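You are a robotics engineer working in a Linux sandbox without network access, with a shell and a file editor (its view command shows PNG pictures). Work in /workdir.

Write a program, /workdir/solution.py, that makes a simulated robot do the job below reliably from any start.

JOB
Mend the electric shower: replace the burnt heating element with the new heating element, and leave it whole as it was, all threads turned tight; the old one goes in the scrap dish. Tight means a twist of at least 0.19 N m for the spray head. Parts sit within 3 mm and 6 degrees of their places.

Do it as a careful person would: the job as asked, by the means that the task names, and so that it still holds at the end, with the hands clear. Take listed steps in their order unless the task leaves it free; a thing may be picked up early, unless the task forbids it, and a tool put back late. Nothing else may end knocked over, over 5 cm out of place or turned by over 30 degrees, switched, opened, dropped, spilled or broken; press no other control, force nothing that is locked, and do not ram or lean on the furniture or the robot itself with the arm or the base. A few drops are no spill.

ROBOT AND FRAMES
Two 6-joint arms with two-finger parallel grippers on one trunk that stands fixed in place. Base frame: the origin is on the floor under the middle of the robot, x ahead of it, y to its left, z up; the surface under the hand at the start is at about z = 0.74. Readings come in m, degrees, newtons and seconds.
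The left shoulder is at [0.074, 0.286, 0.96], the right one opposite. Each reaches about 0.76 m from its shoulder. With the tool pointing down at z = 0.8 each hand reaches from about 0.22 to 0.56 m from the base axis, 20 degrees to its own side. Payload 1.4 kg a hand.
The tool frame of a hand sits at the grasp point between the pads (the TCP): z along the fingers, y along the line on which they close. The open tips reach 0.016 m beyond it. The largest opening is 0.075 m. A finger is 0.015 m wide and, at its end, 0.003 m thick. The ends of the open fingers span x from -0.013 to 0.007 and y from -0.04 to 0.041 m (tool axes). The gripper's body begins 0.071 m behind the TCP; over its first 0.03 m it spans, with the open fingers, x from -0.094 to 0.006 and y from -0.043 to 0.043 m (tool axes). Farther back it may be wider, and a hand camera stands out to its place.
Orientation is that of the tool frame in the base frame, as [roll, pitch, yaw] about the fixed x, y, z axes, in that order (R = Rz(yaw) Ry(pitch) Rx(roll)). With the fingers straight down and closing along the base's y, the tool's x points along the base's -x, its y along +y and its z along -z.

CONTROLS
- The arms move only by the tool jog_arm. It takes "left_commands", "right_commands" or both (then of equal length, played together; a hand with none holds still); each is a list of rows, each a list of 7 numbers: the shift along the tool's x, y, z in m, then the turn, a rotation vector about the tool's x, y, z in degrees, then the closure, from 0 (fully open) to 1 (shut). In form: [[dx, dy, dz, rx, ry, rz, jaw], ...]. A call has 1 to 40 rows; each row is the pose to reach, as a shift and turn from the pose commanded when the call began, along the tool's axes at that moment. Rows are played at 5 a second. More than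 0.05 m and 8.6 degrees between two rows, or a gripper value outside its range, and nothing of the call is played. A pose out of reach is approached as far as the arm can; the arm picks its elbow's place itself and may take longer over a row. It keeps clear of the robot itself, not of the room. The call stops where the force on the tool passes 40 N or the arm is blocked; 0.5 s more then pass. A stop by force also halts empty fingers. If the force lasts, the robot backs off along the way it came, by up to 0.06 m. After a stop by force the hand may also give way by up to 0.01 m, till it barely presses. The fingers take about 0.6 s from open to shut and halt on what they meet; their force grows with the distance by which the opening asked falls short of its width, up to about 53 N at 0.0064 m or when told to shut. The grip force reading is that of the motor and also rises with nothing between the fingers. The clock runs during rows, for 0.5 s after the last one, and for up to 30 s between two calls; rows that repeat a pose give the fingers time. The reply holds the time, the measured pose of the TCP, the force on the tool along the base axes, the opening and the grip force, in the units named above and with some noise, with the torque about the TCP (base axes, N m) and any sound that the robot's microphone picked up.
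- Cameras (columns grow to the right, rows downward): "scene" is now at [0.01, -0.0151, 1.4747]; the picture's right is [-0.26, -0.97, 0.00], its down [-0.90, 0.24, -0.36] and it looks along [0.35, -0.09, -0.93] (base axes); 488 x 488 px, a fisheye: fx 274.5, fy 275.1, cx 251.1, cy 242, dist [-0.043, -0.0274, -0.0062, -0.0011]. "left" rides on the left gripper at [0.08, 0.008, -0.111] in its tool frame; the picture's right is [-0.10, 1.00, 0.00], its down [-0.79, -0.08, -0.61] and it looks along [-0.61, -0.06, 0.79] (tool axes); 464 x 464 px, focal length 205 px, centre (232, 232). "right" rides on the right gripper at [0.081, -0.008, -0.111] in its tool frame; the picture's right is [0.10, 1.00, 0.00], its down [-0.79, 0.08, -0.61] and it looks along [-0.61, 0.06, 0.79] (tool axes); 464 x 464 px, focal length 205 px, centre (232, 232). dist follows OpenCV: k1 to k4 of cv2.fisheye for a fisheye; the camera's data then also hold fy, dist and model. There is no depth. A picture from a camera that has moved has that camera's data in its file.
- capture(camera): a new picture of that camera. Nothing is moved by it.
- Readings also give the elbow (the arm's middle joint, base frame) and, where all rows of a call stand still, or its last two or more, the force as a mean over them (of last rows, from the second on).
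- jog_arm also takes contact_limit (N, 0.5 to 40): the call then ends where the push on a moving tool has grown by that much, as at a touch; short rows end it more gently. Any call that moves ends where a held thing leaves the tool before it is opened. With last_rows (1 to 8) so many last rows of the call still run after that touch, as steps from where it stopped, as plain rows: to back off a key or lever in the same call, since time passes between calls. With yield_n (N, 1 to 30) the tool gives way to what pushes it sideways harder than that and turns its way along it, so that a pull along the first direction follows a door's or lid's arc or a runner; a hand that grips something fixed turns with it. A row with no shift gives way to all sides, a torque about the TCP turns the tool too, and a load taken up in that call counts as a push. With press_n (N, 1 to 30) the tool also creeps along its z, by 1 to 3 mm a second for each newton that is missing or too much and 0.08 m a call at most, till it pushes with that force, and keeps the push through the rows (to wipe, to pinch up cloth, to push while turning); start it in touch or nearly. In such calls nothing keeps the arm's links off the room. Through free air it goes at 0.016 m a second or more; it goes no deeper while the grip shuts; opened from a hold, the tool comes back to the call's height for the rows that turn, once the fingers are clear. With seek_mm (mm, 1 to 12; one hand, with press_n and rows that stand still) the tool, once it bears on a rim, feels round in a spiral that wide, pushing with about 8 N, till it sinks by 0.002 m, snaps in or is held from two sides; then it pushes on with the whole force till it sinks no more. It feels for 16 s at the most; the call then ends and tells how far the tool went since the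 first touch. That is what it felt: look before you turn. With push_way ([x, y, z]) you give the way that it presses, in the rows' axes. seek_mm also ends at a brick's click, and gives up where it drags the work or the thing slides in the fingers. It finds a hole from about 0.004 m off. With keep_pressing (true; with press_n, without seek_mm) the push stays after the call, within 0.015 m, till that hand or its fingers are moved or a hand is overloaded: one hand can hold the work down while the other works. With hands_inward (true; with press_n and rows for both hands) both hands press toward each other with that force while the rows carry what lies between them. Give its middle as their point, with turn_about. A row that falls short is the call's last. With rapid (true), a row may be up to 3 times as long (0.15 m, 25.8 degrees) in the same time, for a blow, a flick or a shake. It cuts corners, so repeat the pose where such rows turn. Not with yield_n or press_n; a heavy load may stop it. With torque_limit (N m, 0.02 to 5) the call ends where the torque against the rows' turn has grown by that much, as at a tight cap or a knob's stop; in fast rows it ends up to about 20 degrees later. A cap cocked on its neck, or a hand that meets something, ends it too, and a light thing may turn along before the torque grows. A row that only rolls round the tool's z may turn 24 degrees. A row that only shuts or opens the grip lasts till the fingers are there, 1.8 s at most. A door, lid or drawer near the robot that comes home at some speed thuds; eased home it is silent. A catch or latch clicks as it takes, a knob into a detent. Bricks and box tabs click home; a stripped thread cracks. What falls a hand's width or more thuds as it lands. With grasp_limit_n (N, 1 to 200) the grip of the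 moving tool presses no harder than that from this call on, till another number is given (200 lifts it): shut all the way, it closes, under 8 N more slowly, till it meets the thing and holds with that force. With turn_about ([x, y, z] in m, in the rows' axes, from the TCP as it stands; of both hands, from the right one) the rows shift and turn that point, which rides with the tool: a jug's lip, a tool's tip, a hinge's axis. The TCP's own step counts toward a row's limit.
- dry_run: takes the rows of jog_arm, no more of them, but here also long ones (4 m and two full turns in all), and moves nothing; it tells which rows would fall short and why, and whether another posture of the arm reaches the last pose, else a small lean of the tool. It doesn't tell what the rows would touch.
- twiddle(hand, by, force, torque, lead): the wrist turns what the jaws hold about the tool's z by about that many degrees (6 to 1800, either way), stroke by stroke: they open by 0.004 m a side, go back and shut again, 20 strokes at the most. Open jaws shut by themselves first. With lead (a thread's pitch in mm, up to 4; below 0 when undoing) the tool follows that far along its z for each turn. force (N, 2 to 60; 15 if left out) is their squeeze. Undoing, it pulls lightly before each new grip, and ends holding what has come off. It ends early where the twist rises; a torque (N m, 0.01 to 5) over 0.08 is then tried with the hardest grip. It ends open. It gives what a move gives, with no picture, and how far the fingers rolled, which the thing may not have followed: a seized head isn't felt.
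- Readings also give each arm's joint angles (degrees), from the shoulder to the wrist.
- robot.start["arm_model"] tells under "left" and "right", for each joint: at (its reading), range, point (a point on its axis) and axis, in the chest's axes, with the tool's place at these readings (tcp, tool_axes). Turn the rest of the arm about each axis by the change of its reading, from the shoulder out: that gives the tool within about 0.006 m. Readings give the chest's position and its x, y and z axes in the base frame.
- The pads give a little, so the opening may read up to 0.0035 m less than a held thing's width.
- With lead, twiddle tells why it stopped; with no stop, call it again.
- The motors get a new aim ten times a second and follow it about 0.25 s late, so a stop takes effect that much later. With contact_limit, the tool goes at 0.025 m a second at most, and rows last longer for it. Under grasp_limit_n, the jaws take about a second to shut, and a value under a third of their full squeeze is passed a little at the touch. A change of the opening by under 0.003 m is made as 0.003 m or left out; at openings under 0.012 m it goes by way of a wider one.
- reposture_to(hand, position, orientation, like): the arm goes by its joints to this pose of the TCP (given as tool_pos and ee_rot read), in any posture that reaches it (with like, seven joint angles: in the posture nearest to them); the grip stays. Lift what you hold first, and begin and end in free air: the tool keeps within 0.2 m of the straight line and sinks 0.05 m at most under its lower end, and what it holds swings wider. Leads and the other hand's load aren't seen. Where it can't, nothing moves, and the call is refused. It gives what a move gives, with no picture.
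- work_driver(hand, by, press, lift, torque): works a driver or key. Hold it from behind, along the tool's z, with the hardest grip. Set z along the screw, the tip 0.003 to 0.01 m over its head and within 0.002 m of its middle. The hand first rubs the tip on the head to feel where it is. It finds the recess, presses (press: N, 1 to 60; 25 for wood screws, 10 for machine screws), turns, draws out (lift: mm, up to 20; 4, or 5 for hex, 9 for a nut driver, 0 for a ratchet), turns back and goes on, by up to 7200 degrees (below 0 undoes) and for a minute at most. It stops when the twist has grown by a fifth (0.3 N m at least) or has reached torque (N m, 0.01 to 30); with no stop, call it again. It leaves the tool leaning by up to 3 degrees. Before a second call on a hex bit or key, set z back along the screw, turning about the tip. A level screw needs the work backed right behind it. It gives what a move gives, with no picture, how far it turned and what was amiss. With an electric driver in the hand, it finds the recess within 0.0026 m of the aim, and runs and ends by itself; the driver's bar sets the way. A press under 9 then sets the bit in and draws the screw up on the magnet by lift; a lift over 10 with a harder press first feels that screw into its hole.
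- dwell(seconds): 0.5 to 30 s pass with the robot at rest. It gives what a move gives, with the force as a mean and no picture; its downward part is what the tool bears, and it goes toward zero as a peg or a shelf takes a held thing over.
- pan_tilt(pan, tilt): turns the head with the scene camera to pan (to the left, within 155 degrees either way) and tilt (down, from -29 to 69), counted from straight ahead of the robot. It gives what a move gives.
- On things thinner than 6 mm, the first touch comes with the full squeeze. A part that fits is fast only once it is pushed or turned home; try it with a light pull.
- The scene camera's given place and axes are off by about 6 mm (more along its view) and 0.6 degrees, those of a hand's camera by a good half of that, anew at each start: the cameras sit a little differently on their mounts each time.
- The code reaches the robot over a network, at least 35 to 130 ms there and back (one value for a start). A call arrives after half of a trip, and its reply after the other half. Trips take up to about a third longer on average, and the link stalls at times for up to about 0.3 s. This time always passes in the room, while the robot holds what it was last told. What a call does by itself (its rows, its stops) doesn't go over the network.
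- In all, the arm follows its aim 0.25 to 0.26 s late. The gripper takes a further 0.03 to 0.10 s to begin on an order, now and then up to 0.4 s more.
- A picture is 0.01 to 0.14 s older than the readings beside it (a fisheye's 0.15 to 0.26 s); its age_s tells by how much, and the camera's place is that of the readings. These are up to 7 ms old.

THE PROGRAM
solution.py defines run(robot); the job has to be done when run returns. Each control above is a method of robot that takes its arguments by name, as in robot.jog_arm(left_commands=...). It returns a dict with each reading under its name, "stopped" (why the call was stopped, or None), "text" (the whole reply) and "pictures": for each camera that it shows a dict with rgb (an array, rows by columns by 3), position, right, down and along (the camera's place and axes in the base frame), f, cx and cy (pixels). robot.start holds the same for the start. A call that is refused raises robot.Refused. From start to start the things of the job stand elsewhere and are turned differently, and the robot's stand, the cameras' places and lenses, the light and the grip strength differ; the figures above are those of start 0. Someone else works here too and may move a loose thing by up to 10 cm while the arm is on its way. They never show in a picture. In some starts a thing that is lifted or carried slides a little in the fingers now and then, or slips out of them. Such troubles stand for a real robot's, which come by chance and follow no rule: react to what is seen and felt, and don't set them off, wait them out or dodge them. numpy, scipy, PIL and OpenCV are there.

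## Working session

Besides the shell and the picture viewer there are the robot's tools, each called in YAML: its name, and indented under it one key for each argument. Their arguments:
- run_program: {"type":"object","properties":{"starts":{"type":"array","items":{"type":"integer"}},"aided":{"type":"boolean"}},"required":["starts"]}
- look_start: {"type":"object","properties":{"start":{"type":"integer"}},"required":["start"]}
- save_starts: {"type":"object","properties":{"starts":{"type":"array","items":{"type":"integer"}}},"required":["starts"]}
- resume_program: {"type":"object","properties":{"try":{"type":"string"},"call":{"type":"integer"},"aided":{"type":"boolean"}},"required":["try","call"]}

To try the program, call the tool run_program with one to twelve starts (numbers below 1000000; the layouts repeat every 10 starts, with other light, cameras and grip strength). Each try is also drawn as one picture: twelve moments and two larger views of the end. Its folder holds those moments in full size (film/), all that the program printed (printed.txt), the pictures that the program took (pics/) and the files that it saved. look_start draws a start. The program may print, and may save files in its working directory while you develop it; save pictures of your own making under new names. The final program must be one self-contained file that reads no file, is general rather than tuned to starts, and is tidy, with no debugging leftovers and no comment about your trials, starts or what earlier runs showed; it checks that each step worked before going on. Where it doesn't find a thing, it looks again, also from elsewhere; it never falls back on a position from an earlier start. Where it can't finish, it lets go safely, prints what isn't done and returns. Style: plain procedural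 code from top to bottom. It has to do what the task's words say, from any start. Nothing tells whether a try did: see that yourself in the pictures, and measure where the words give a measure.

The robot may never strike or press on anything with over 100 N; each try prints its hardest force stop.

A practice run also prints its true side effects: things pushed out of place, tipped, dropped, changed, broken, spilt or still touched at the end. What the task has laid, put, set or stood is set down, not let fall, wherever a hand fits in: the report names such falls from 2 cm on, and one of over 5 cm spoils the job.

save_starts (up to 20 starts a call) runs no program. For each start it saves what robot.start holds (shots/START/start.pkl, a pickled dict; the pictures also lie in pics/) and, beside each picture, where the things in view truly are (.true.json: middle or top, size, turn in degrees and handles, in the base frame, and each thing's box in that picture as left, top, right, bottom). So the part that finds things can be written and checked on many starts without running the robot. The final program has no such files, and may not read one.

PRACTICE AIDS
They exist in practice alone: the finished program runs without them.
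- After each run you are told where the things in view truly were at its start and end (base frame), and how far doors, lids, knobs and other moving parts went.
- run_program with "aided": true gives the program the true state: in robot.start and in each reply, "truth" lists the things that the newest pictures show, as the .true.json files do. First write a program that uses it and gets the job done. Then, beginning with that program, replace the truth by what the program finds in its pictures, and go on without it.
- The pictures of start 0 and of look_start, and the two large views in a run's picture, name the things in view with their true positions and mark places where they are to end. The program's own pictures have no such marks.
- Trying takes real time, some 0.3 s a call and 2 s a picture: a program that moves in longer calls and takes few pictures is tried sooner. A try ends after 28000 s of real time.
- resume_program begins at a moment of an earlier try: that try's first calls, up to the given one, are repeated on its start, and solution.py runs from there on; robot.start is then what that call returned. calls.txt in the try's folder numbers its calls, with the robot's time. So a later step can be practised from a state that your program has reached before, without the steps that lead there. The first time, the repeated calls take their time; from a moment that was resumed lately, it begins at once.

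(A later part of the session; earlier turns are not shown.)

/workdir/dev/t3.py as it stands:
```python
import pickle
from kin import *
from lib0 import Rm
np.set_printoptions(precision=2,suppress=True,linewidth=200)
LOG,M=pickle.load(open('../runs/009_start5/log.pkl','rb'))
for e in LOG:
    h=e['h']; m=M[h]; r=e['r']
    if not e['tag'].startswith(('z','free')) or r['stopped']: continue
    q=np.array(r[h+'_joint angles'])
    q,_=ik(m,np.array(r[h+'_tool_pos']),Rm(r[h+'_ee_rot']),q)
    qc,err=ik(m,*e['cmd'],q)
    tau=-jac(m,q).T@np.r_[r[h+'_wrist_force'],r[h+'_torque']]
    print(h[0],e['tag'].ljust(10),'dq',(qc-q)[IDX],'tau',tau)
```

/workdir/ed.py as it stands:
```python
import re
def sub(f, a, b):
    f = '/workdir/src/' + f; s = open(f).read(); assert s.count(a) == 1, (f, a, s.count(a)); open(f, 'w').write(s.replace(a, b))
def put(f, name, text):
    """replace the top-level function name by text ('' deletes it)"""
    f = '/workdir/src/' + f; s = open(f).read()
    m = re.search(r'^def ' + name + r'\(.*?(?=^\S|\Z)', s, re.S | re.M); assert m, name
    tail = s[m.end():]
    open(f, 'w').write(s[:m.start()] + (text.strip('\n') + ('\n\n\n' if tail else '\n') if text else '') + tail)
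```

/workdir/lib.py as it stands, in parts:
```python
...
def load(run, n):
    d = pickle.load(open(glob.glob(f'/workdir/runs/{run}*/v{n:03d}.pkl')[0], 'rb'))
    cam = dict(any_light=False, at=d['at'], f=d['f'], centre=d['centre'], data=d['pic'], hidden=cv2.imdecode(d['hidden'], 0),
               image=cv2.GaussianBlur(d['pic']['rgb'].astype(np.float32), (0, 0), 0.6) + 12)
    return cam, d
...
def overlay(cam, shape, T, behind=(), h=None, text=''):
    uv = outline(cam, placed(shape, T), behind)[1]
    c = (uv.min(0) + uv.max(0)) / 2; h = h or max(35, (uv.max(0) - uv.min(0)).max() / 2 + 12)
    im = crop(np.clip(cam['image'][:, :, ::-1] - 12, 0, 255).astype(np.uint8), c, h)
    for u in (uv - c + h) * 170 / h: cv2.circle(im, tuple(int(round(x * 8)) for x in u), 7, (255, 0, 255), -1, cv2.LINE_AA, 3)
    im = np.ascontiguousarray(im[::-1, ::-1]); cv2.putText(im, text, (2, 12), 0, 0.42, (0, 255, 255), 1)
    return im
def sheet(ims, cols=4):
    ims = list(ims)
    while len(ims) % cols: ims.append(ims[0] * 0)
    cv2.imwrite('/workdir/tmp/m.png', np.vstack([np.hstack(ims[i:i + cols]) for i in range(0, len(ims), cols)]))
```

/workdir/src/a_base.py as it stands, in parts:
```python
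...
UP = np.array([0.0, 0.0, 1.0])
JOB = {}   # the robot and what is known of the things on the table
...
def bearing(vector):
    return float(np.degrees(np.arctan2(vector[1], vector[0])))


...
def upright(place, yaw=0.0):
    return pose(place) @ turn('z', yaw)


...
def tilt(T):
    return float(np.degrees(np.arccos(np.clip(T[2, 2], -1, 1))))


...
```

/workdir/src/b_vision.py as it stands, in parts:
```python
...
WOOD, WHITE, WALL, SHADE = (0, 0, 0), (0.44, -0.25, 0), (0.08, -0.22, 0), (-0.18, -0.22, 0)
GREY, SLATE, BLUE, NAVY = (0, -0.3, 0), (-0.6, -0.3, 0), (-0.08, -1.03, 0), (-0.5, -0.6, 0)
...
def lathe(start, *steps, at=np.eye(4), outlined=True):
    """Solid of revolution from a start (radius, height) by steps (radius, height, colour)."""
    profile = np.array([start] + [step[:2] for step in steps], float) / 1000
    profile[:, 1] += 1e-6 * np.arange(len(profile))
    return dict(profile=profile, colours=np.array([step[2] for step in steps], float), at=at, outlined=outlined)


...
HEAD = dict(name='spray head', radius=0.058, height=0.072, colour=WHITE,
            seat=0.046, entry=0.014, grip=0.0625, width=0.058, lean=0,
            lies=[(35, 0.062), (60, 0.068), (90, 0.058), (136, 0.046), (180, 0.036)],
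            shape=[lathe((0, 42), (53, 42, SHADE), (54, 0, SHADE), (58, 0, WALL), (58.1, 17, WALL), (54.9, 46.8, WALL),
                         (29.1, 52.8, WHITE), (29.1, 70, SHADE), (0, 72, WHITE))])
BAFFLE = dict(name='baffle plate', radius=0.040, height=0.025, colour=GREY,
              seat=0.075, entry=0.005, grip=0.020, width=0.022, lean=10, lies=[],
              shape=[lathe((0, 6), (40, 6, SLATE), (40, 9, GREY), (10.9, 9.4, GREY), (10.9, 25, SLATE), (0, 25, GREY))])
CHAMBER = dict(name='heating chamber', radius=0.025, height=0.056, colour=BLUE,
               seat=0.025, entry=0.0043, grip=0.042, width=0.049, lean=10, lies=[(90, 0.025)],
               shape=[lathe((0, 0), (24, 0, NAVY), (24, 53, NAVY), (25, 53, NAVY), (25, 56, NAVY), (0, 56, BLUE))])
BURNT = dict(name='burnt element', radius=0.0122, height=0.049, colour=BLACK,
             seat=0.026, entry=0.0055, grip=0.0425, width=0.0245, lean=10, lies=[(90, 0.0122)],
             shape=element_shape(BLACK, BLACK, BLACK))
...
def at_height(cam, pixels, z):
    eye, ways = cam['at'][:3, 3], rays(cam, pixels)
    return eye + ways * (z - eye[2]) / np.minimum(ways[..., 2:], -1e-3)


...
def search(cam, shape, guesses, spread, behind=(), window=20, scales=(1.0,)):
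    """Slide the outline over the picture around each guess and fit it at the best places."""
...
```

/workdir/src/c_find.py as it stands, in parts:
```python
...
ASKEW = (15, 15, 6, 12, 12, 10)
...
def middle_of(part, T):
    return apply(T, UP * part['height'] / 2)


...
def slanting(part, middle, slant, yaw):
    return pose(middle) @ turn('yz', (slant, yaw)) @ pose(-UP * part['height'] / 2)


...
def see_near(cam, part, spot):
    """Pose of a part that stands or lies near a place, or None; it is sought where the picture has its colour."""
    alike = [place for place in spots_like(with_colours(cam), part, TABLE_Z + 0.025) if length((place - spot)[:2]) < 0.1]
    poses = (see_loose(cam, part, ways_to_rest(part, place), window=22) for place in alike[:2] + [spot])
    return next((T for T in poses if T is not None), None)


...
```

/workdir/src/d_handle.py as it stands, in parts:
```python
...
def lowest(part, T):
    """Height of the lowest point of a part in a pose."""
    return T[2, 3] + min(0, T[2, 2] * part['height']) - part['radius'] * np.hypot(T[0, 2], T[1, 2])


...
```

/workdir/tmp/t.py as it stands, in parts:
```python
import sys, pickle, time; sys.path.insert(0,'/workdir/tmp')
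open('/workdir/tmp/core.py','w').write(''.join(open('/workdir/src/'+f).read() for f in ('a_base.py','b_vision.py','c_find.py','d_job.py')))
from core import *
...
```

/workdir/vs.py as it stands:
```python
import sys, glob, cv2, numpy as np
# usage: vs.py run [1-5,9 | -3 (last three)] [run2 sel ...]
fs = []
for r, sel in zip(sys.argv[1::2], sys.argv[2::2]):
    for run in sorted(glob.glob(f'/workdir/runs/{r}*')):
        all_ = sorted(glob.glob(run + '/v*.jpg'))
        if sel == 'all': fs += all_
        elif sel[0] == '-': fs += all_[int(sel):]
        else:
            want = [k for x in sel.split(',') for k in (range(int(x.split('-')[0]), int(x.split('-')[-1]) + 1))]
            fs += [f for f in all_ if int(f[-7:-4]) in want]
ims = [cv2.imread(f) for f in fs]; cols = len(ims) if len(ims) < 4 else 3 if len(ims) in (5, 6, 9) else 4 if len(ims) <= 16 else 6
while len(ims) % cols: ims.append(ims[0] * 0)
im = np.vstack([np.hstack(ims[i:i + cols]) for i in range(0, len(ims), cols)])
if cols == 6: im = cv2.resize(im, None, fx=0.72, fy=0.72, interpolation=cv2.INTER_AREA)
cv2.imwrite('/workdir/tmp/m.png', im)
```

```bash
cd /workdir && cat tmp/x8.py; cat src/dbg.py; cat mk.py; ls runs/060_start63 runs/060_start63/* | head -60
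```

```text
def drop(part, d, way):
    hand = fetch(part); rest(OTHER[hand])
    T = seat(part, top_of_shower() + 0.026 - part['seat']) @ spin_for(hand)
    carry(hand, T)
    v = apply(turn('z', way), (1, 0, 0))
    poses = path(hand, pose(0.18 * v) @ ARMS[hand]['aim'], step=0.0205)
    r = rows(hand, poses); start = ARMS[hand]['sent'][:3, 3]
    for row, P in zip(r[hand + '_commands'], poses):
        if length(P[:3, 3] - start) > d - 0.001: row[6] = 0.0
    take_readings(JOB['robot'].jog_arm(**r)); ARMS[hand].update(sent=poses[-1], jaw=0.0)
    if JOB['reply']['stopped']: aim_where_it_is(hand); ARMS[hand]['stopped'] = True
    JOB['robot'].dwell(seconds=2)
    get_clear(); JOB['last seen'][part['name']] = start + (d + 0.03) * v
    rest(hand); JOB['robot'].capture(camera='scene')
    t = next((t for t in DBG['truth'] if t['name'].split()[0] == part['name'].split()[0] and 'centre' in t), None)
    print('DROP', d, way, t and (np.round((np.array(t['centre']) - JOB['shower'][:3, 3]) * 1000), t['tilt']))
def experiment():
    get_clear(); rng = np.random.default_rng(int(abs(ARMS['right']['offset'][0]) * 1e6) + SEED)
    for k in range(COUNT):
        drop(PART, rng.choice(DS), int(rng.uniform(-125, -70))); checkpoint(f'd{k}')
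        t0 = JOB['reply']['time']
        if not succeeds('recover', partial(put_aside, PART), tries=3): return
        print('  recovered in', round(JOB['reply']['time'] - t0))
PART, COUNT, SEED, DS = HEAD, 4, 0, [0.04, 0.06, 0.08, 0.10]


# ================================================================ debugging (not part of the final program)
import pickle, base64, traceback, inspect
np.set_printoptions(precision=1, suppress=True, linewidth=200)
DBG = dict(calls=0, motion=0, n=0, log=open('log.txt', 'w'), truth=None, step='')
def say(*a): print(*a, file=DBG['log'], flush=True)
class Proxy:
    def __init__(s, r): s.r = r; s.start = r.start; s.Refused = r.Refused
    def __getattr__(s, k):
        def f(*a, **kw):
            out = getattr(s.r, k)(*a, **kw); DBG['calls'] += 1
            if k != 'capture' and k != 'dry_run': DBG['motion'] = DBG['calls']
            if out.get('truth'): DBG['truth'] = out['truth']
            if k == 'dry_run' and 'short' in out['text']: say('  dry', out['text'][:200].replace('\n', ' '))
            if k not in ('capture', 'pan_tilt', 'dry_run'):
                ex = [l for l in out['text'].split('\n') if not l.startswith(('time:', 'left_', 'right_', 'chest', 'head pan', 'left joints allow', 'right joints allow'))]
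                hs = [h for h in OTHER if h + '_commands' in kw] or [kw.get('hand', 'right')]
                for h in hs:
                    rd = pose(out[h + '_tool_pos']) @ turn('xyz', out[h + '_ee_rot']); last = (kw.get(h + '_commands') or [[0] * 7])[-1]; g = gap(ARMS[h]['sent'] @ nudged(np.eye(4), np.r_[last[:3], np.radians(last[3:6])]), rd)
                    say(f"  #{DBG['calls']} t{out['time']:.0f} {who()} {h[0]} n{len(kw.get(h + '_commands', []))} p{np.array(out[h + '_tool_pos']) * 1000} lag{g[:3] * 1000}{np.degrees(g[3:])} F{out[h + '_wrist_force']} T{out[h + '_torque']} w{out[h + '_width']}", ' '.join(ex))
            return out
        return f
def who(): return '/'.join([f.function for f in inspect.stack(0)[2:8] if f.function not in ('play', 'attempt', 'move', 'run', 'f', '<lambda>', '<genexpr>', '<listcomp>', 'logged', 'succeeds', '<module>') and f.filename == __file__][:3][::-1])
def fmt(T): return f"{T[:3, 3] * 1000} yaw{bearing(T[:3, 0]):.1f} tilt{np.degrees(T[:2, 2])}"
def truths(near=False):
    return ' | '.join(f"{t['name'][:9]} {t['centre']} y{t['yaw']} t{t['tilt']} {t['foot_top_z']}" for t in DBG['truth'] or [] if 'centre' in t and t['name'] not in ('leaflet', 'kitchen light switch') + ('scrap dish', 'card holder') * near)
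def shot(cam, shape, T, share, behind, tag):
    DBG['n'] += 1
    uv = outline(cam, placed(shape, T), behind)[1]
    if len(uv) < 2: uv = np.array([[0., 0], [464, 464]])
    c = (uv.min(0) + uv.max(0)) / 2; h = max(45, (uv.max(0) - uv.min(0)).max() / 2 + 12); sc = 340 / 2 / h; box = c - h
    im = cv2.warpAffine(np.clip(cam['image'][:, :, ::-1] - 12, 0, 255).astype(np.uint8), np.array([[sc, 0, -box[0] * sc], [0, sc, -box[1] * sc]]), (340, 340), flags=cv2.INTER_CUBIC)
    for u in (uv - box) * sc: cv2.circle(im, tuple(int(round(x * 8)) for x in u), 7, (255, 0, 255), -1, cv2.LINE_AA, 3)
    if 'table' not in cam: im = np.ascontiguousarray(im[::-1, ::-1])
    cv2.putText(im, f"{DBG['n']} {tag[-34:]} {share:.2f}", (2, 12), 0, 0.42, (0, 255, 255), 1)
    cv2.imwrite(f"v{DBG['n']:03d}.jpg", im)
    pickle.dump(dict(pic=cam['data'], at=cam['at'], f=cam['f'], centre=cam['centre'], hidden=cv2.imencode('.png', cam['hidden'])[1], shape=shape, behind=behind, T=T, truth=DBG['truth'], tag=tag, tools={h: tool(h) for h in OTHER}), open(f"v{DBG['n']:03d}.pkl", 'wb'))
    say(f"v{DBG['n']} {tag} share {share:.2f} {fmt(T)}")
def wrap_fit(f):
    def logged(cam, shape, guess, spread, behind=(), **kw):
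        DBG['depth'] = DBG.get('depth', 0) + 1
        try: T, share = f(cam, shape, guess, spread, behind, **kw)
        finally: DBG['depth'] -= 1
        if not DBG['depth']: shot(cam, shape, T, share, behind, who())
        return T, share
    return logged
fit, search = wrap_fit(fit), wrap_fit(search)
def checkpoint(name):
    state = dict(job={k: v for k, v in JOB.items() if k not in ('robot', 'reply')}, arms=ARMS, call=DBG['motion'], n=DBG['n'])
    state['job']['fitted'] = [p['name'] for p in JOB.get('fitted', [])]
    state['arms'] = {h: dict(a, part=a['part'] and a['part']['name']) for h, a in ARMS.items()}
    pickle.dump(state, open(f'state_{name}.pkl', 'wb')); say(f"== {name} call {DBG['motion']} t={JOB['reply']['time']}", truths())
def restore(robot, blob):
    s = pickle.loads(base64.b64decode(blob)); JOB.update(s['job']); ARMS.update(s['arms']); JOB['robot'] = robot; JOB.setdefault('loose', 0.0); JOB.setdefault('heard', ''); JOB.setdefault('last seen', {}); JOB.setdefault('lost', False)
    JOB['fitted'] = [p for n in JOB['fitted'] for p in (HEAD, BAFFLE, CHAMBER, BURNT, NEW) if p['name'] == n]
    for a in ARMS.values(): a.setdefault('stopped', False); a['part'] = next((p for p in (HEAD, BAFFLE, CHAMBER, BURNT, NEW) if p['name'] == a.get('part')), None)
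    DBG['calls'] = DBG['motion'] = s['call']; take_readings(robot.start)
def peek():
    JOB['robot'].capture(camera='scene'); say('   truth:', truths(True))
def wrap_step(k, f):
    def logged():
        DBG['tries'] = DBG.get('tries', []) + [k]; checkpoint(k if DBG['tries'].count(k) == 1 else f"{k}r{DBG['tries'].count(k)}"); f()
    return logged
real_run, real_set_up = run, set_up
def run(robot):
    global STEPS, set_up, FIRST, BLOB
    robot = Proxy(robot)
    if BLOB:
        now = np.radians(robot.start['right_joint angles'] + robot.start['left_joint angles'])[[0, 1, 3, 4, 5, 6, 7, 8, 10, 11, 12, 13]]
        FIRST, BLOB = min(BLOB, key=lambda b: length(np.concatenate([pickle.loads(base64.b64decode(b[1]))['arms'][h]['angles'] for h in ('right', 'left')]) - now))
    STEPS = [(n, wrap_step(k, f)) for k, (n, f) in enumerate(STEPS)][FIRST:LAST]
    if BLOB: set_up = lambda r: restore(r, BLOB)
    try:
        real_run(robot); checkpoint('end')
        if 'experiment' in globals(): experiment()
    except Exception:
        traceback.print_exc(limit=-4); say(traceback.format_exc())
    for h in OTHER: say(h, 'offset', np.degrees(ARMS[h]['offset']), 'mount', gap(MOUNT[h], ARMS[h]['mount'])[:3] * 1000)
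import sys, base64, pickle, glob, os
# usage: mk.py final | mk.py [last=N] [from=022_start0:9,022_start1:9] [first=K] [exp=file]
os.chdir('/workdir')
a = dict(x.split('=') for x in sys.argv[1:] if '=' in x)
src = ''.join(open(f).read() for f in sorted(glob.glob('src/[a-z]_*.py')))
if 'final' not in sys.argv:
    blobs = []
    for x in a['from'].split(',') if 'from' in a else []:
        run, k = x.split(':'); raw = open(f'runs/{run}/state_{k}.pkl', 'rb').read()
        blobs.append((int(a.get('first', k if k.isdigit() else 99)), base64.b64encode(raw).decode()))
        print('resume', run, 'call', pickle.loads(raw)['call'])
    src += f"\n\nFIRST, LAST, BLOB = 0, {a.get('last', None)}, {blobs!r}\n" + open('src/dbg.py').read()
    if 'exp' in a: src += '\n' + open(a['exp']).read()
else:
    src = ''.join(l for l in src.splitlines(True) if not l.lstrip().startswith(('say(', 'shot(', 'peek(')))
compile(src, 'solution.py', 'exec'); open('solution.py', 'w').write(src)
runs/060_start63/calls.txt
runs/060_start63/film.png
runs/060_start63/log.txt
runs/060_start63/printed.txt
runs/060_start63/solution.py
runs/060_start63/state_d0.pkl
runs/060_start63/state_end.pkl
runs/060_start63/v001.jpg
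runs/060_start63/v001.pkl
runs/060_start63/v002.jpg
runs/060_start63/v002.pkl
runs/060_start63/v003.jpg
runs/060_start63/v003.pkl
runs/060_start63/v004.jpg
runs/060_start63/v004.pkl
runs/060_start63/v005.jpg
runs/060_start63/v005.pkl
runs/060_start63/v006.jpg
runs/060_start63/v006.pkl
runs/060_start63/v007.jpg
runs/060_start63/v007.pkl
runs/060_start63/v008.jpg
runs/060_start63/v008.pkl
runs/060_start63/v009.jpg
runs/060_start63/v009.pkl
runs/060_start63/v010.jpg
runs/060_start63/v010.pkl

runs/060_start63:
calls.txt
film
film.png
log.txt
pics
printed.txt
solution.py
state_d0.pkl
state_end.pkl
v001.jpg
v001.pkl
v002.jpg
v002.pkl
v003.jpg
v003.pkl
v004.jpg
v004.pkl
v005.jpg
v005.pkl
v006.jpg
v006.pkl
v007.jpg
v007.pkl
v008.jpg
v008.pkl
v009.jpg
v009.pkl
v010.jpg
v010.pkl

runs/060_start63/film:
```

```bash
cd /workdir && python3 vs.py 060_start63 5-10; grep -n "out of reach" runs/060_start63/log.txt | cut -c140-700
```

```text
.0746 right hand out of reach, approached as far as the arm can: row 3 (row 3: the arm would meet the robot's body; short by 0.009 m and 1.0 degrees)

.0746 right hand out of reach, approached as far as the arm can: row 2 (row 2: the arm would meet the robot's body; short by 0.012 m and 0.0 degrees)

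0.0] w0.0746 right hand out of reach, approached as far as the arm can: row 1 (row 1: the arm would meet the robot's body; short by 0.011 m and 0.0 degrees)
```

View /workdir/tmp/m.png

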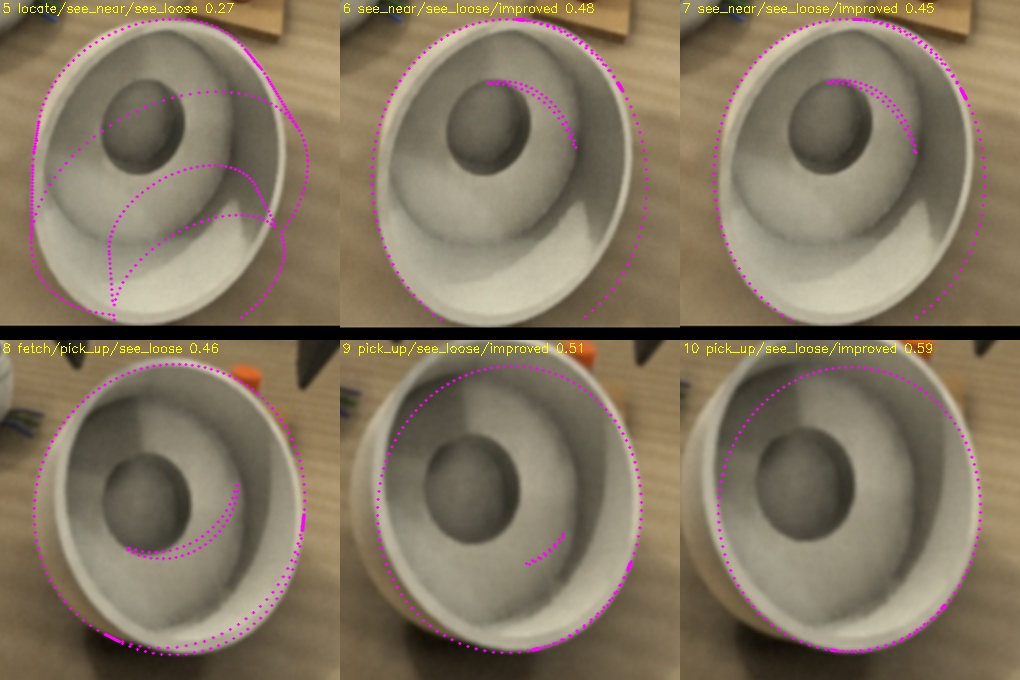

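```bash
cd /workdir && cat lib.py | head -80; cat tmp/t3.py | head -40; grep -n "^v\|^==\|TROUBLE" runs/061_start65/log.txt | cut -c1-150 | head -60
```

```text
import glob, pickle, sys
def say(*a): pass
def shot(*a): pass
exec(''.join(open(f).read() for f in sorted(glob.glob('/workdir/src/[a-z]_*.py'))))
np.set_printoptions(precision=1, suppress=True, linewidth=200)
def load(run, n):
    d = pickle.load(open(glob.glob(f'/workdir/runs/{run}*/v{n:03d}.pkl')[0], 'rb'))
    cam = dict(any_light=False, at=d['at'], f=d['f'], centre=d['centre'], data=d['pic'], hidden=cv2.imdecode(d['hidden'], 0),
               image=cv2.GaussianBlur(d['pic']['rgb'].astype(np.float32), (0, 0), 0.6) + 12)
    return cam, d
def crop(img, c, h, size=340):
    sc = size / 2 / h
    return cv2.warpAffine(img, np.array([[sc, 0, -(c[0] - h) * sc], [0, sc, -(c[1] - h) * sc]]), (size, size), flags=cv2.INTER_CUBIC)
def overlay(cam, shape, T, behind=(), h=None, text=''):
    uv = outline(cam, placed(shape, T), behind)[1]
    c = (uv.min(0) + uv.max(0)) / 2; h = h or max(35, (uv.max(0) - uv.min(0)).max() / 2 + 12)
    im = crop(np.clip(cam['image'][:, :, ::-1] - 12, 0, 255).astype(np.uint8), c, h)
    for u in (uv - c + h) * 170 / h: cv2.circle(im, tuple(int(round(x * 8)) for x in u), 7, (255, 0, 255), -1, cv2.LINE_AA, 3)
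    im = np.ascontiguousarray(im[::-1, ::-1]); cv2.putText(im, text, (2, 12), 0, 0.42, (0, 255, 255), 1)
    return im
def sheet(ims, cols=4):
    ims = list(ims)
    while len(ims) % cols: ims.append(ims[0] * 0)
    cv2.imwrite('/workdir/tmp/m.png', np.vstack([np.hstack(ims[i:i + cols]) for i in range(0, len(ims), cols)]))
from lib import *
ims=[]
g=load('058_start63',12)[1]['T']
for n,off in ((13,(0,0,0)),(15,(0,0.015,0)),(17,(0.006,-0.015,0.006))):
    cam,d=load('058_start63',n); cam['any_light']=True
    T,sh=search(cam,HEAD['shape'],[pose(off)@g],(8,8,8,1.5,1.5,1),window=16,scales=np.linspace(0.85,1.3,13))
    print(sh,T[:3,3]*1000,tilt(T)); ims.append(cv2.resize(overlay(cam,HEAD['shape'],T),(450,450)))
sheet(ims,3)
1:== end call 95 t=165.5 
13:v1 fetch/pick_up/see_loose share 0.76 [ 320.6 -266.2  739. ] yaw97.4 tilt[0.1 0.1]
14:v2 pick_up/see_loose/improved share 0.76 [ 320.6 -266.2  739. ] yaw97.4 tilt[0.1 0.1]
15:v3 pick_up/see_loose/improved share 0.76 [ 320.6 -266.2  739. ] yaw97.4 tilt[0.1 0.1]
21:v4 fetch/pick_up/see_held share 0.75 [ 318.2 -266.8  770.3] yaw97.5 tilt[0.7 0.2]
33:== d0 call 122 t=200.1 electric  [0.385, -0.025, 0.77] y-66.0 t0 [0.74, 0.8] | baffle pl [0.391, -0.042, 0.828] y-53.0 t0 [0.815, 0.84] | new heati
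37:v5 locate/see_near/see_loose share 0.34 [ 332.  -208.2  808. ] yaw61.0 tilt[-23.2 -31.7]
38:v6 see_near/see_loose/improved share 0.55 [ 334.4 -206.6  809.9] yaw38.6 tilt[-26.8 -29.7]
39:v7 see_near/see_loose/improved share 0.55 [ 334.4 -206.6  809.9] yaw38.6 tilt[-26.8 -29.7]
42:v8 fetch/pick_up/see_loose share 0.69 [ 332.2 -206.   812.6] yaw38.6 tilt[-26.6 -29.8]
43:v9 pick_up/see_loose/improved share 0.69 [ 332.2 -206.   812.6] yaw38.6 tilt[-26.7 -29.8]
44:v10 pick_up/see_loose/improved share 0.69 [ 332.2 -206.   812.7] yaw38.6 tilt[-26.7 -29.8]
50:v11 fetch/pick_up/see_held share 0.68 [ 331.  -206.1  844.1] yaw38.2 tilt[-26.2 -30. ]
53:v12 park/set_down/see_held share 0.70 [ 318.2 -265.2  827.2] yaw0.8 tilt[-0.7  0.4]
59:v13 fetch/pick_up/see_loose share 0.90 [ 318.8 -265.2  812.8] yaw0.3 tilt[-0.5 -0.3]
60:v14 pick_up/see_loose/improved share 0.90 [ 318.8 -265.2  812.8] yaw0.3 tilt[-0.5 -0.3]
61:v15 pick_up/see_loose/improved share 0.90 [ 318.8 -265.2  812.7] yaw0.3 tilt[-0.5 -0.4]
67:v16 fetch/pick_up/see_held share 0.81 [ 326.2 -263.1  842.9] yaw0.3 tilt[-1.9 -1. ]
71:v17 fetch/hand_over/see_held share 0.70 [502.3 -12.8 940.1] yaw-54.1 tilt[ 1.1 56.4]
73:v18 hand_over/see_in_depth/see_offered share 0.59 [500.8 -12.8 932.5] yaw-54.2 tilt[ 1.2 56.4]
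75:v19 hand_over/see_in_depth/see_offered share 0.62 [501.6 -12.4 932.1] yaw-55.3 tilt[ 0.9 56.3]
84:v20 fetch/hand_over/see_held share 0.30 [501.5 -12.9 931.1] yaw-49.6 tilt[ 0.9 56.6]
85:v21 fetch/hand_over/see_held share 0.31 [507.5   9.4 993.1] yaw78.6 tilt[-0.7 36.7]
86:TROUBLE recover the spray head is not to be seen between the fingers
94:v22 park/set_down/see_held share 0.58 [322.8 236.6 753.6] yaw-6.0 tilt[-1.   0.3]
95:v23 park/set_down/see_held share 0.58 [322.8 236.6 753.5] yaw-6.0 tilt[-1.1  0.3]
103:v24 fetch/pick_up/see_loose share 0.68 [322.7 237.8 747.7] yaw-5.9 tilt[ 0.2 -1.3]
104:v25 pick_up/see_loose/improved share 0.68 [322.7 237.8 747.7] yaw-6.0 tilt[ 0.2 -1.3]
105:v26 pick_up/see_loose/improved share 0.68 [322.7 237.8 747.8] yaw-6.0 tilt[ 0.2 -1.4]
113:v27 fetch/pick_up/see_held share 0.60 [319.8 230.  767.7] yaw-6.0 tilt[1.4 0.1]
117:v28 park/set_down/see_held share 0.61 [ 326.3 -267.1  754. ] yaw-63.2 tilt[0.9 0.5]
123:v29 fetch/pick_up/see_loose share 0.79 [ 330.8 -266.6  739.2] yaw-63.0 tilt[0.1 0.2]
124:v30 pick_up/see_loose/improved share 0.79 [ 330.8 -266.6  739.2] yaw-63.0 tilt[0.1 0.2]
125:v31 pick_up/see_loose/improved share 0.79 [ 330.8 -266.6  739.1] yaw-63.0 tilt[0.1 0.2]
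130:v32 fetch/pick_up/see_held share 0.74 [ 329.4 -266.5  768.5] yaw-63.0 tilt[0.9 0.2]
133:v33 park/set_down/see_held share 0.74 [ 321.1 -265.8  755.9] yaw-62.9 tilt[-0.1 -0.1]
139:v34 fetch/pick_up/see_loose share 0.77 [ 321.7 -266.4  739. ] yaw-62.7 tilt[0.1 0.2]
140:v35 pick_up/see_loose/improved share 0.77 [ 321.7 -266.4  739. ] yaw-62.7 tilt[0.1 0.1]
141:v36 pick_up/see_loose/improved share 0.77 [ 321.7 -266.4  739. ] yaw-62.7 tilt[0.1 0.2]
147:v37 fetch/pick_up/see_held share 0.74 [ 319.7 -266.7  769. ] yaw-62.6 tilt[0.5 0.2]
159:== d1 call 229 t=332.1 electric  [0.384, -0.025, 0.77] y-66.0 t0 [0.74, 0.8] | baffle pl [0.391, -0.042, 0.828] y-56.0 t0 [0.815, 0.84] | new heat
163:v38 locate/see_near/see_loose share 0.16 [ 454.9 -460.8  803.7] yaw160.2 tilt[-47.   17.6]
164:v39 see_near/see_loose/improved share 0.23 [ 469.9 -453.4  755.4] yaw158.9 tilt[-33.    6.3]
165:v40 see_near/see_loose/improved share 0.25 [ 476.1 -452.5  742.3] yaw158.9 tilt[-33.3   6.1]
166:v41 locate/see_near/see_loose share 0.15 [ 375.2 -405.7  774.6] yaw-19.8 tilt[ 29.4 -12. ]
167:v42 see_near/see_loose/improved share 0.19 [ 406.3 -408.6  753.6] yaw179.6 tilt[-33.   -2.4]
168:v43 see_near/see_loose/improved share 0.14 [ 385.5 -409.6  737. ] yaw180.0 tilt[-30.4  -0.9]
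172:v44 locate/see_near/see_loose share 0.12 [275.  433.4 779.3] yaw-100.0 tilt[ -6. -35.]
173:v45 see_near/see_loose/improved share 0.16 [287.2 433.4 777.2] yaw-139.7 tilt[-26.4 -20.2]
174:v46 see_near/see_loose/improved share 0.14 [279.8 431.5 787.3] yaw-140.1 tilt[-25.5 -22.2]
175:v47 locate/see_near/see_loose share 0.15 [317.5 364.  772. ] yaw179.3 tilt[-32.9  -3.7]
176:v48 see_near/see_loose/improved share 0.15 [331.6 363.1 756.6] yaw179.4 tilt[-33.3  -2.8]
177:v49 see_near/see_loose/improved share 0.15 [322.  363.9 766.9] yaw179.3 tilt[-32.9  -3.8]
181:v50 locate/see_near/see_loose share 0.62 [394.  -26.7 797.9] yaw-118.7 tilt[-28.  -37.3]
182:v51 see_near/see_loose/improved share 0.70 [389.7 -42.3 802.8] yaw-140.1 tilt[-33.6 -28.4]
183:v52 see_near/see_loose/improved share 0.69 [389.7 -42.1 802.4] yaw-140.0 tilt[-33.5 -28.1]
186:v53 fetch/pick_up/see_loose share 0.35 [391.5 -40.1 801.9] yaw-137.2 tilt[-41.6 -26. ]
187:v54 pick_up/see_loose/improved share 0.46 [390.6 -37.7 800.9] yaw-139.0 tilt[-38.7 -30. ]
188:v55 pick_up/see_loose/improved share 0.39 [391.8 -39.7 802.8] yaw-137.1 tilt[-42.1 -26.9]
193:TROUBLE recover the fingers missed the spray head
```

```bash
cd /workdir && for r in runs/05[89]* runs/06*; do echo $r; cat $r/printed.txt | cut -c1-150 | head -14; done; du -sh runs; df -h /workdir | tail -1
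```

```text
runs/058_start63
The shower is mended.
DROP 0.06 -83 (array([  -7., -210.,   36.]), 180)
Trouble in the step "recover": the left hand does not see the spray head
Trouble in the step "recover": the left hand does not see the spray head
Trouble in the step "recover": the left hand does not see the spray head
runs/059_start65
The shower is mended.
DROP 0.08 -107 (array([ -93., -236.,   34.]), 179)
Trouble in the step "recover": a place is out of reach of the left hand
Trouble in the step "recover": a place is out of reach of the left hand
Trouble in the step "recover": a place is out of reach of the left hand
runs/060_start63
The shower is mended.
DROP 0.06 -83 (array([ -67., -199.,   46.]), 136)
Trouble in the step "recover": a move was stopped: out of reach
Trouble in the step "recover": a move was stopped: out of reach
Trouble in the step "recover": a move was stopped: out of reach
runs/061_start65
The shower is mended.
DROP 0.08 -107 (array([ -62., -190.,   44.]), 136)
Trouble in the step "recover": the spray head is not to be seen between the fingers
  recovered in 109
DROP 0.04 -101 (array([ -4., -19.,  83.]), 23)
Trouble in the step "recover": the fingers missed the spray head
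  recovered in 76
DROP 0.1 -102 (array([-21., -94.,  64.]), 45)
  recovered in 25
DROP 0.06 -81 (array([  2., -34.,  69.]), 50)
  recovered in 87
3.4G	runs
/dev/vda        252G  4.9G   77G   6% /
```

```bash
cd /workdir && cat > tmp/t3.py <<'E'
from lib import *
ims=[]
DARK=SLATE
shape=[lathe((0, 66), (19, 66, SLATE), (19, 47, SLATE), (51, 42, SHADE), (54, 0, SHADE), (58, 0, WALL), (58.1, 17, WALL), (54.9, 46.8, WALL),
                         (29.1, 52.8, WHITE), (29.1, 70, SHADE), (0, 72, WHITE))]
for run,n in (('061_start65',7),('061_start65',10),('061_start65',13),('061_start65',16)):
    cam,d=load(run,n)
    ims.append(cv2.resize(overlay(cam,shape,d['T']),(450,450)))
for n in (5,8):
    cam,d=load('060_start63',n)
    place=np.array([0.313,-0.238,0.74])
    gs=[slanting(HEAD,place+UP*0.046,136,y) for y in range(0,360,20)]
    T,sh=search(cam,HEAD['shape'],gs,ASKEW,window=22)
    T,sh=search(cam,HEAD['shape'],[T],ASKEW,window=8,scales=(1,0.94,1.06))
    print(n,sh,middle_of(HEAD,T)*1000,tilt(T),bearing(T[:3,2]))
    ims.append(cv2.resize(overlay(cam,shape,T),(450,450)))
sheet(ims,3)
E
python3 - < tmp/t3.py
```

```text
5 0.5762725214536364 [ 310.4 -239.   783.2] 136.60806626261478 47.25491549931084
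8 0.6140877532986331 [ 311.  -239.6  784.2] 135.93743494696068 46.854949109891486
```

View /workdir/tmp/m.png

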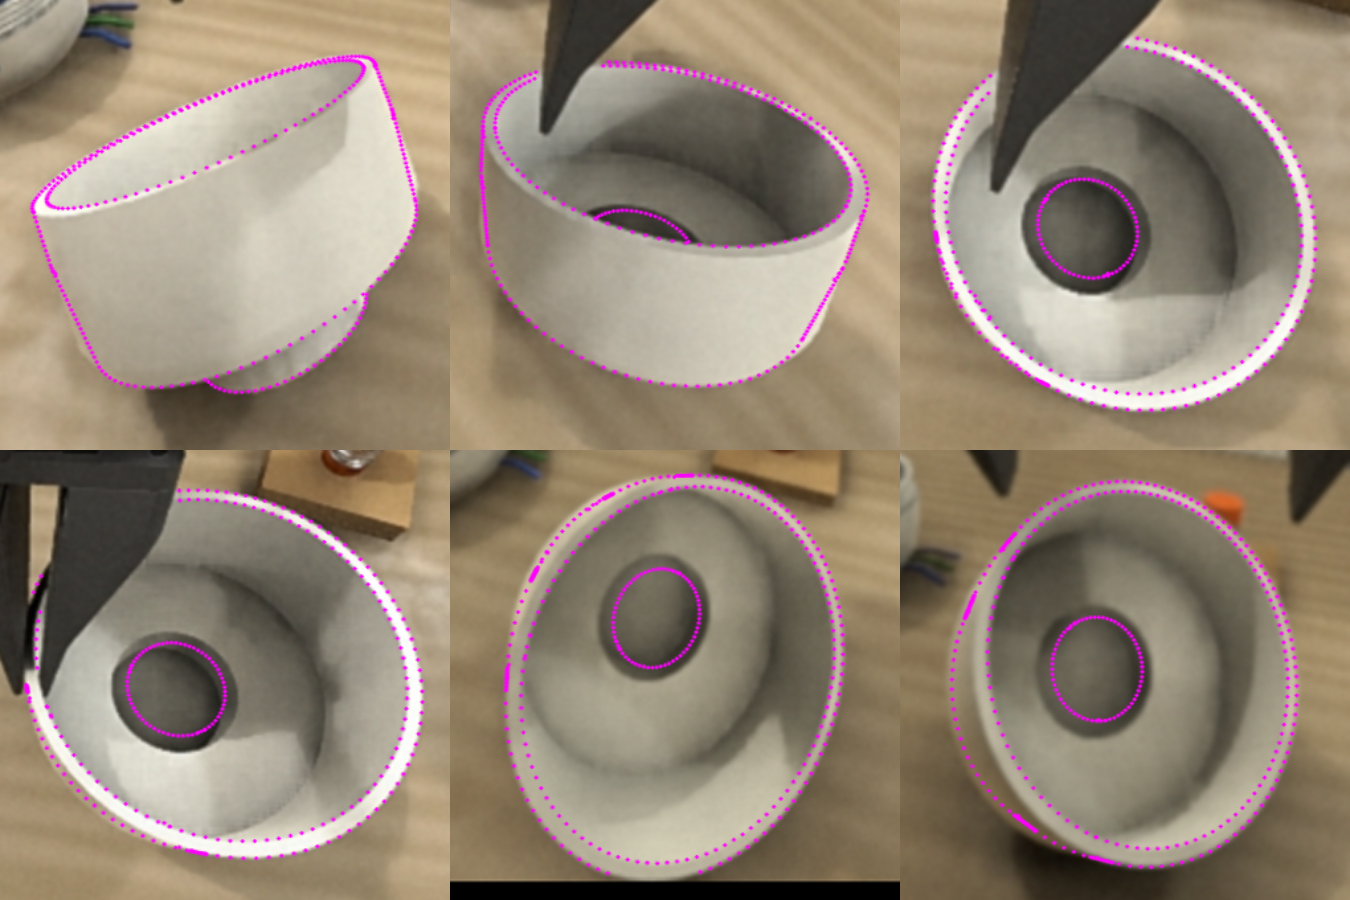

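```bash
cd /workdir && python3 - <<'E'
from ed import *
sub('b_vision.py', """            shape=[lathe((0, 42), (53, 42, SHADE), (54, 0, SHADE), (58, 0, WALL), (58.1, 17, WALL), (54.9, 46.8, WALL),
                         (29.1, 52.8, WHITE), (29.1, 70, SHADE), (0, 72, WHITE))])""",
"""            shape=[lathe((0, 50), (24, 50, SLATE), (52, 42, SHADE), (54, 0, SHADE), (58, 0, WALL), (58.1, 17, WALL),
                         (54.9, 46.8, WALL), (29.1, 52.8, WHITE), (29.1, 70, SHADE), (0, 72, WHITE))])""")
E
grep -l "locate/see_near" runs/*/log.txt | while read f; do echo $f $(grep "locate/see_near/see_loose" $f | cut -d' ' -f1 | tr '\n' ' '); done
cat > tmp/t3.py <<'E'
from lib import *
import re,time
for f in sorted(glob.glob('runs/*/log.txt')):
    run=f.split('/')[1]
    for m in re.finditer(r'^v(\d+) locate/see_near/see_loose',open(f).read(),re.M):
        try: cam,d=load(run,int(m[1]))
        except Exception: continue
        if d['shape'][0]['profile'][:,0].max()<0.055: continue
        t=[t for t in d['truth'] or [] if t['name'].startswith('spray') and 'centre' in t]
        print(run,m[1],t and (t[0]['centre'],t[0]['tilt']), cam['at'][:3,3]*1000)
E
python3 - < tmp/t3.py
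```

```text
runs/050_start25/log.txt v29 v74
runs/050_start29/log.txt v29
runs/050_start30/log.txt v29 v74
runs/050_start32/log.txt v27
runs/050_start33/log.txt v29
runs/050_start34/log.txt v28
runs/050_start35/log.txt v29
runs/050_start36/log.txt v34
runs/050_start37/log.txt v28
runs/050_start38/log.txt v28
runs/050_start39/log.txt v29
runs/053_start56/log.txt v35
runs/053_start59/log.txt v27
runs/053_start60/log.txt v28
runs/056_start63/log.txt v29
runs/056_start64/log.txt v27
runs/056_start65/log.txt v29
runs/056_start66/log.txt v15 v37 v55
runs/056_start67/log.txt v28
runs/056_start68/log.txt v28
runs/056_start69/log.txt v28
runs/056_start70/log.txt v29
runs/056_start71/log.txt v28
runs/056_start72/log.txt v28
runs/056_start74/log.txt v30
runs/056_start76/log.txt v39
runs/058_start63/log.txt v5
runs/059_start65/log.txt v5
runs/060_start63/log.txt v5
runs/061_start65/log.txt v5 v38 v41 v44 v47 v50 v69 v82 v85 v88 v91 v94 v97
050_start25 74 ([0.379, -0.219, 0.776], 0) [ 299.1 -270.1  971.4]
050_start30 74 ([0.365, -0.214, 0.776], 0) [ 257.5 -258.7  974.3]
056_start66 15 ([0.306, -0.28, 0.776], 0) [ 208.8 -311.9  972.9]
058_start63 5 ([0.373, -0.249, 0.776], 180) [ 281.3 -305.7  970.7]
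059_start65 5 ([0.289, -0.274, 0.776], 179) [ 176.6 -311.   975.3]
060_start63 5 ([0.313, -0.238, 0.786], 136) [ 233.8 -271.8  970.4]
061_start65 5 ([0.32, -0.228, 0.786], 136) [ 232.9 -271.8  974.5]
061_start65 38 ([0.378, -0.057, 0.825], 23) [ 271.9 -385.8  975.2]
061_start65 41 ([0.378, -0.057, 0.825], 23) [ 271.9 -385.8  975.2]
061_start65 44 ([0.378, -0.057, 0.825], 23) [219.5 319.8 970.3]
061_start65 47 ([0.378, -0.057, 0.825], 23) [219.5 319.8 970.3]
061_start65 50 ([0.378, -0.057, 0.825], 23) [ 279.1 -178.1  976. ]
061_start65 69 ([0.361, -0.132, 0.806], 45) [ 294.4 -185.1  976. ]
061_start65 82 ([0.384, -0.072, 0.811], 50) [ 269.2 -382.6  975.6]
061_start65 85 ([0.384, -0.072, 0.811], 50) [ 269.2 -382.6  975.6]
061_start65 88 ([0.384, -0.072, 0.811], 50) [212.3 323.9 970.2]
061_start65 91 ([0.384, -0.072, 0.811], 50) [212.3 323.9 970.2]
061_start65 94 ([0.384, -0.072, 0.811], 50) [ 301.5 -188.8  976. ]
061_start65 97 ([0.384, -0.072, 0.811], 50) [155.1 181.2 970.2]
```

```bash
cd /workdir && cat > tmp/t3.py <<'E'
from lib import *
import lib,re,time
cases=[('050_start25',74),('050_start30',74),('056_start66',15),('058_start63',5),('059_start65',5),('060_start63',5),('061_start65',5),('061_start65',50),('061_start65',69),('061_start65',94),('061_start65',38),('061_start65',44)]
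real=lib.search
def s(*a,**k):
    T,sh=real(*a,**k); print('     ',round(sh,2),middle_of(HEAD,T)*1000,round(tilt(T)),round(bearing(T[:3,2])),round((lowest(HEAD,T)-0.74)*1000)); return T,sh
lib.search=s
ims=[]
for run,n in cases:
    cam,d=load(run,n)
    t=[t for t in d['truth'] if t['name'].startswith('spray') and 'centre' in t][0]
    JOB.update(fitted=[BURNT,CHAMBER,BAFFLE],loose=0,shower=upright((0.385,-0.04,0.74),105))
    print(run,n,t['centre'],t['tilt'])
    t0=time.time()
    spot=np.r_[t['centre'][:2],0.765]+(0.01,-0.008,0)
    if n in (38,44): spot=at_height(cam,np.array([232.,250]),0.765)
    T=see_near(cam,HEAD,spot)
    print('  ->',T is not None and (middle_of(HEAD,T)*1000,round(tilt(T))),round(time.time()-t0,1))
    if T is not None: ims.append(overlay(cam,HEAD['shape'],T,text=f'{run} {n}'))
sheet(ims,4)
E
python3 - < tmp/t3.py
```

```text
050_start25 74 [0.379, -0.219, 0.776] 0
      0.71 [ 381.1 -227.1  774.5] 0 78 -2
      0.71 [ 381.1 -227.1  774.5] 0 79 -2
      0.71 [ 381.1 -227.1  774.5] 0 78 -2
  -> (array([ 381.1, -227.1,  774.5]), 0) 4.8
050_start30 74 [0.365, -0.214, 0.776] 0
      0.79 [ 357.8 -214.   774.3] 0 98 -2
      0.79 [ 357.8 -214.   774.3] 0 98 -2
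      0.79 [ 357.8 -214.   774.3] 0 98 -2
  -> (array([ 357.8, -214. ,  774.3]), 0) 4.5
056_start66 15 [0.306, -0.28, 0.776] 0
      0.82 [ 314.9 -281.4  773.4] 0 41 -3
      0.82 [ 314.9 -281.4  773.4] 0 41 -3
      0.82 [ 314.9 -281.4  773.4] 0 41 -3
  -> (array([ 314.9, -281.4,  773.4]), 0) 4.7
058_start63 5 [0.373, -0.249, 0.776] 180
      0.51 [ 361.5 -253.3  798.3] 41 -178 -7
      0.69 [ 370.4 -251.2  773.2] 180 -81 -3
      0.69 [ 370.4 -251.3  773.3] 179 -87 -3
  -> (array([ 370.4, -251.3,  773.3]), 179) 4.4
059_start65 5 [0.289, -0.274, 0.776] 179
      0.7 [ 285.4 -272.1  773.8] 179 -139 -3
      0.71 [ 285.4 -272.1  773.8] 179 -139 -3
      0.71 [ 285.4 -272.1  773.8] 179 -139 -3
  -> (array([ 285.4, -272.1,  773.8]), 179) 4.4
060_start63 5 [0.313, -0.238, 0.786] 136
      0.27 [ 284.  -260.4  806.3] 70 -147 0
      0.46 [ 292.5 -250.9  812.2] 35 -175 10
      0.46 [ 300.  -248.2  804.7] 34 -154 3
  -> (array([ 292.5, -250.9,  812.2]), 35) 4.5
061_start65 5 [0.32, -0.228, 0.786] 136
      0.34 [ 317.4 -228.2  781.8] 137 -126 -24
      0.55 [ 317.5 -225.3  784.2] 136 -132 -22
      0.55 [ 317.5 -225.3  784.2] 136 -132 -22
  -> (array([ 317.5, -225.3,  784.2]), 136) 4.7
061_start65 50 [0.378, -0.057, 0.825] 23
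      0.65 [381.2 -51.2 815.2] 52 -135 7
      0.71 [368.7 -60.5 825.8] 51 -138 18
      0.71 [368.7 -60.5 825.9] 51 -138 18
      0.64 [370.2 -58.5 824.6] 50 -140 17
      0.7 [368.6 -59.9 825.9] 49 -141 18
      0.69 [368.6 -59.8 825.9] 49 -141 18
  -> (array([368.6, -59.9, 825.9]), 49) 8.3
061_start65 69 [0.361, -0.132, 0.806] 45
      0.6 [ 357.2 -123.1  808.7] 33 -157 7
      0.64 [ 356.8 -126.6  807.7] 39 -117 3
      0.65 [ 356.7 -126.7  807.8] 39 -117 3
  -> (array([ 356.7, -126.7,  807.8]), 39) 4.4
061_start65 94 [0.384, -0.072, 0.811] 50
      0.51 [392.  -49.2 787.3] 143 48 -17
      0.91 [377.7 -67.2 815.9] 35 -133 13
      0.92 [377.7 -67.2 815.9] 36 -133 13
  -> (array([377.7, -67.2, 815.9]), 36) 4.5
061_start65 38 [0.378, -0.057, 0.825] 23
      0.57 [ 643.6 -507.5  830.2] 29 0 31
      0.59 [ 638.6 -500.8  832.6] 29 0 33
      0.59 [ 638.1 -500.8  832.8] 29 0 33
  -> (array([ 638.6, -500.8,  832.6]), 29) 4.9
061_start65 44 [0.378, -0.057, 0.825] 23
      0.3 [599.3 377.7 826. ] 166 -174 37
      0.42 [574.2 378.8 826.1] 168 -173 39
      0.43 [578.6 379.7 824.1] 168 -173 37
  -> False 4.4
```

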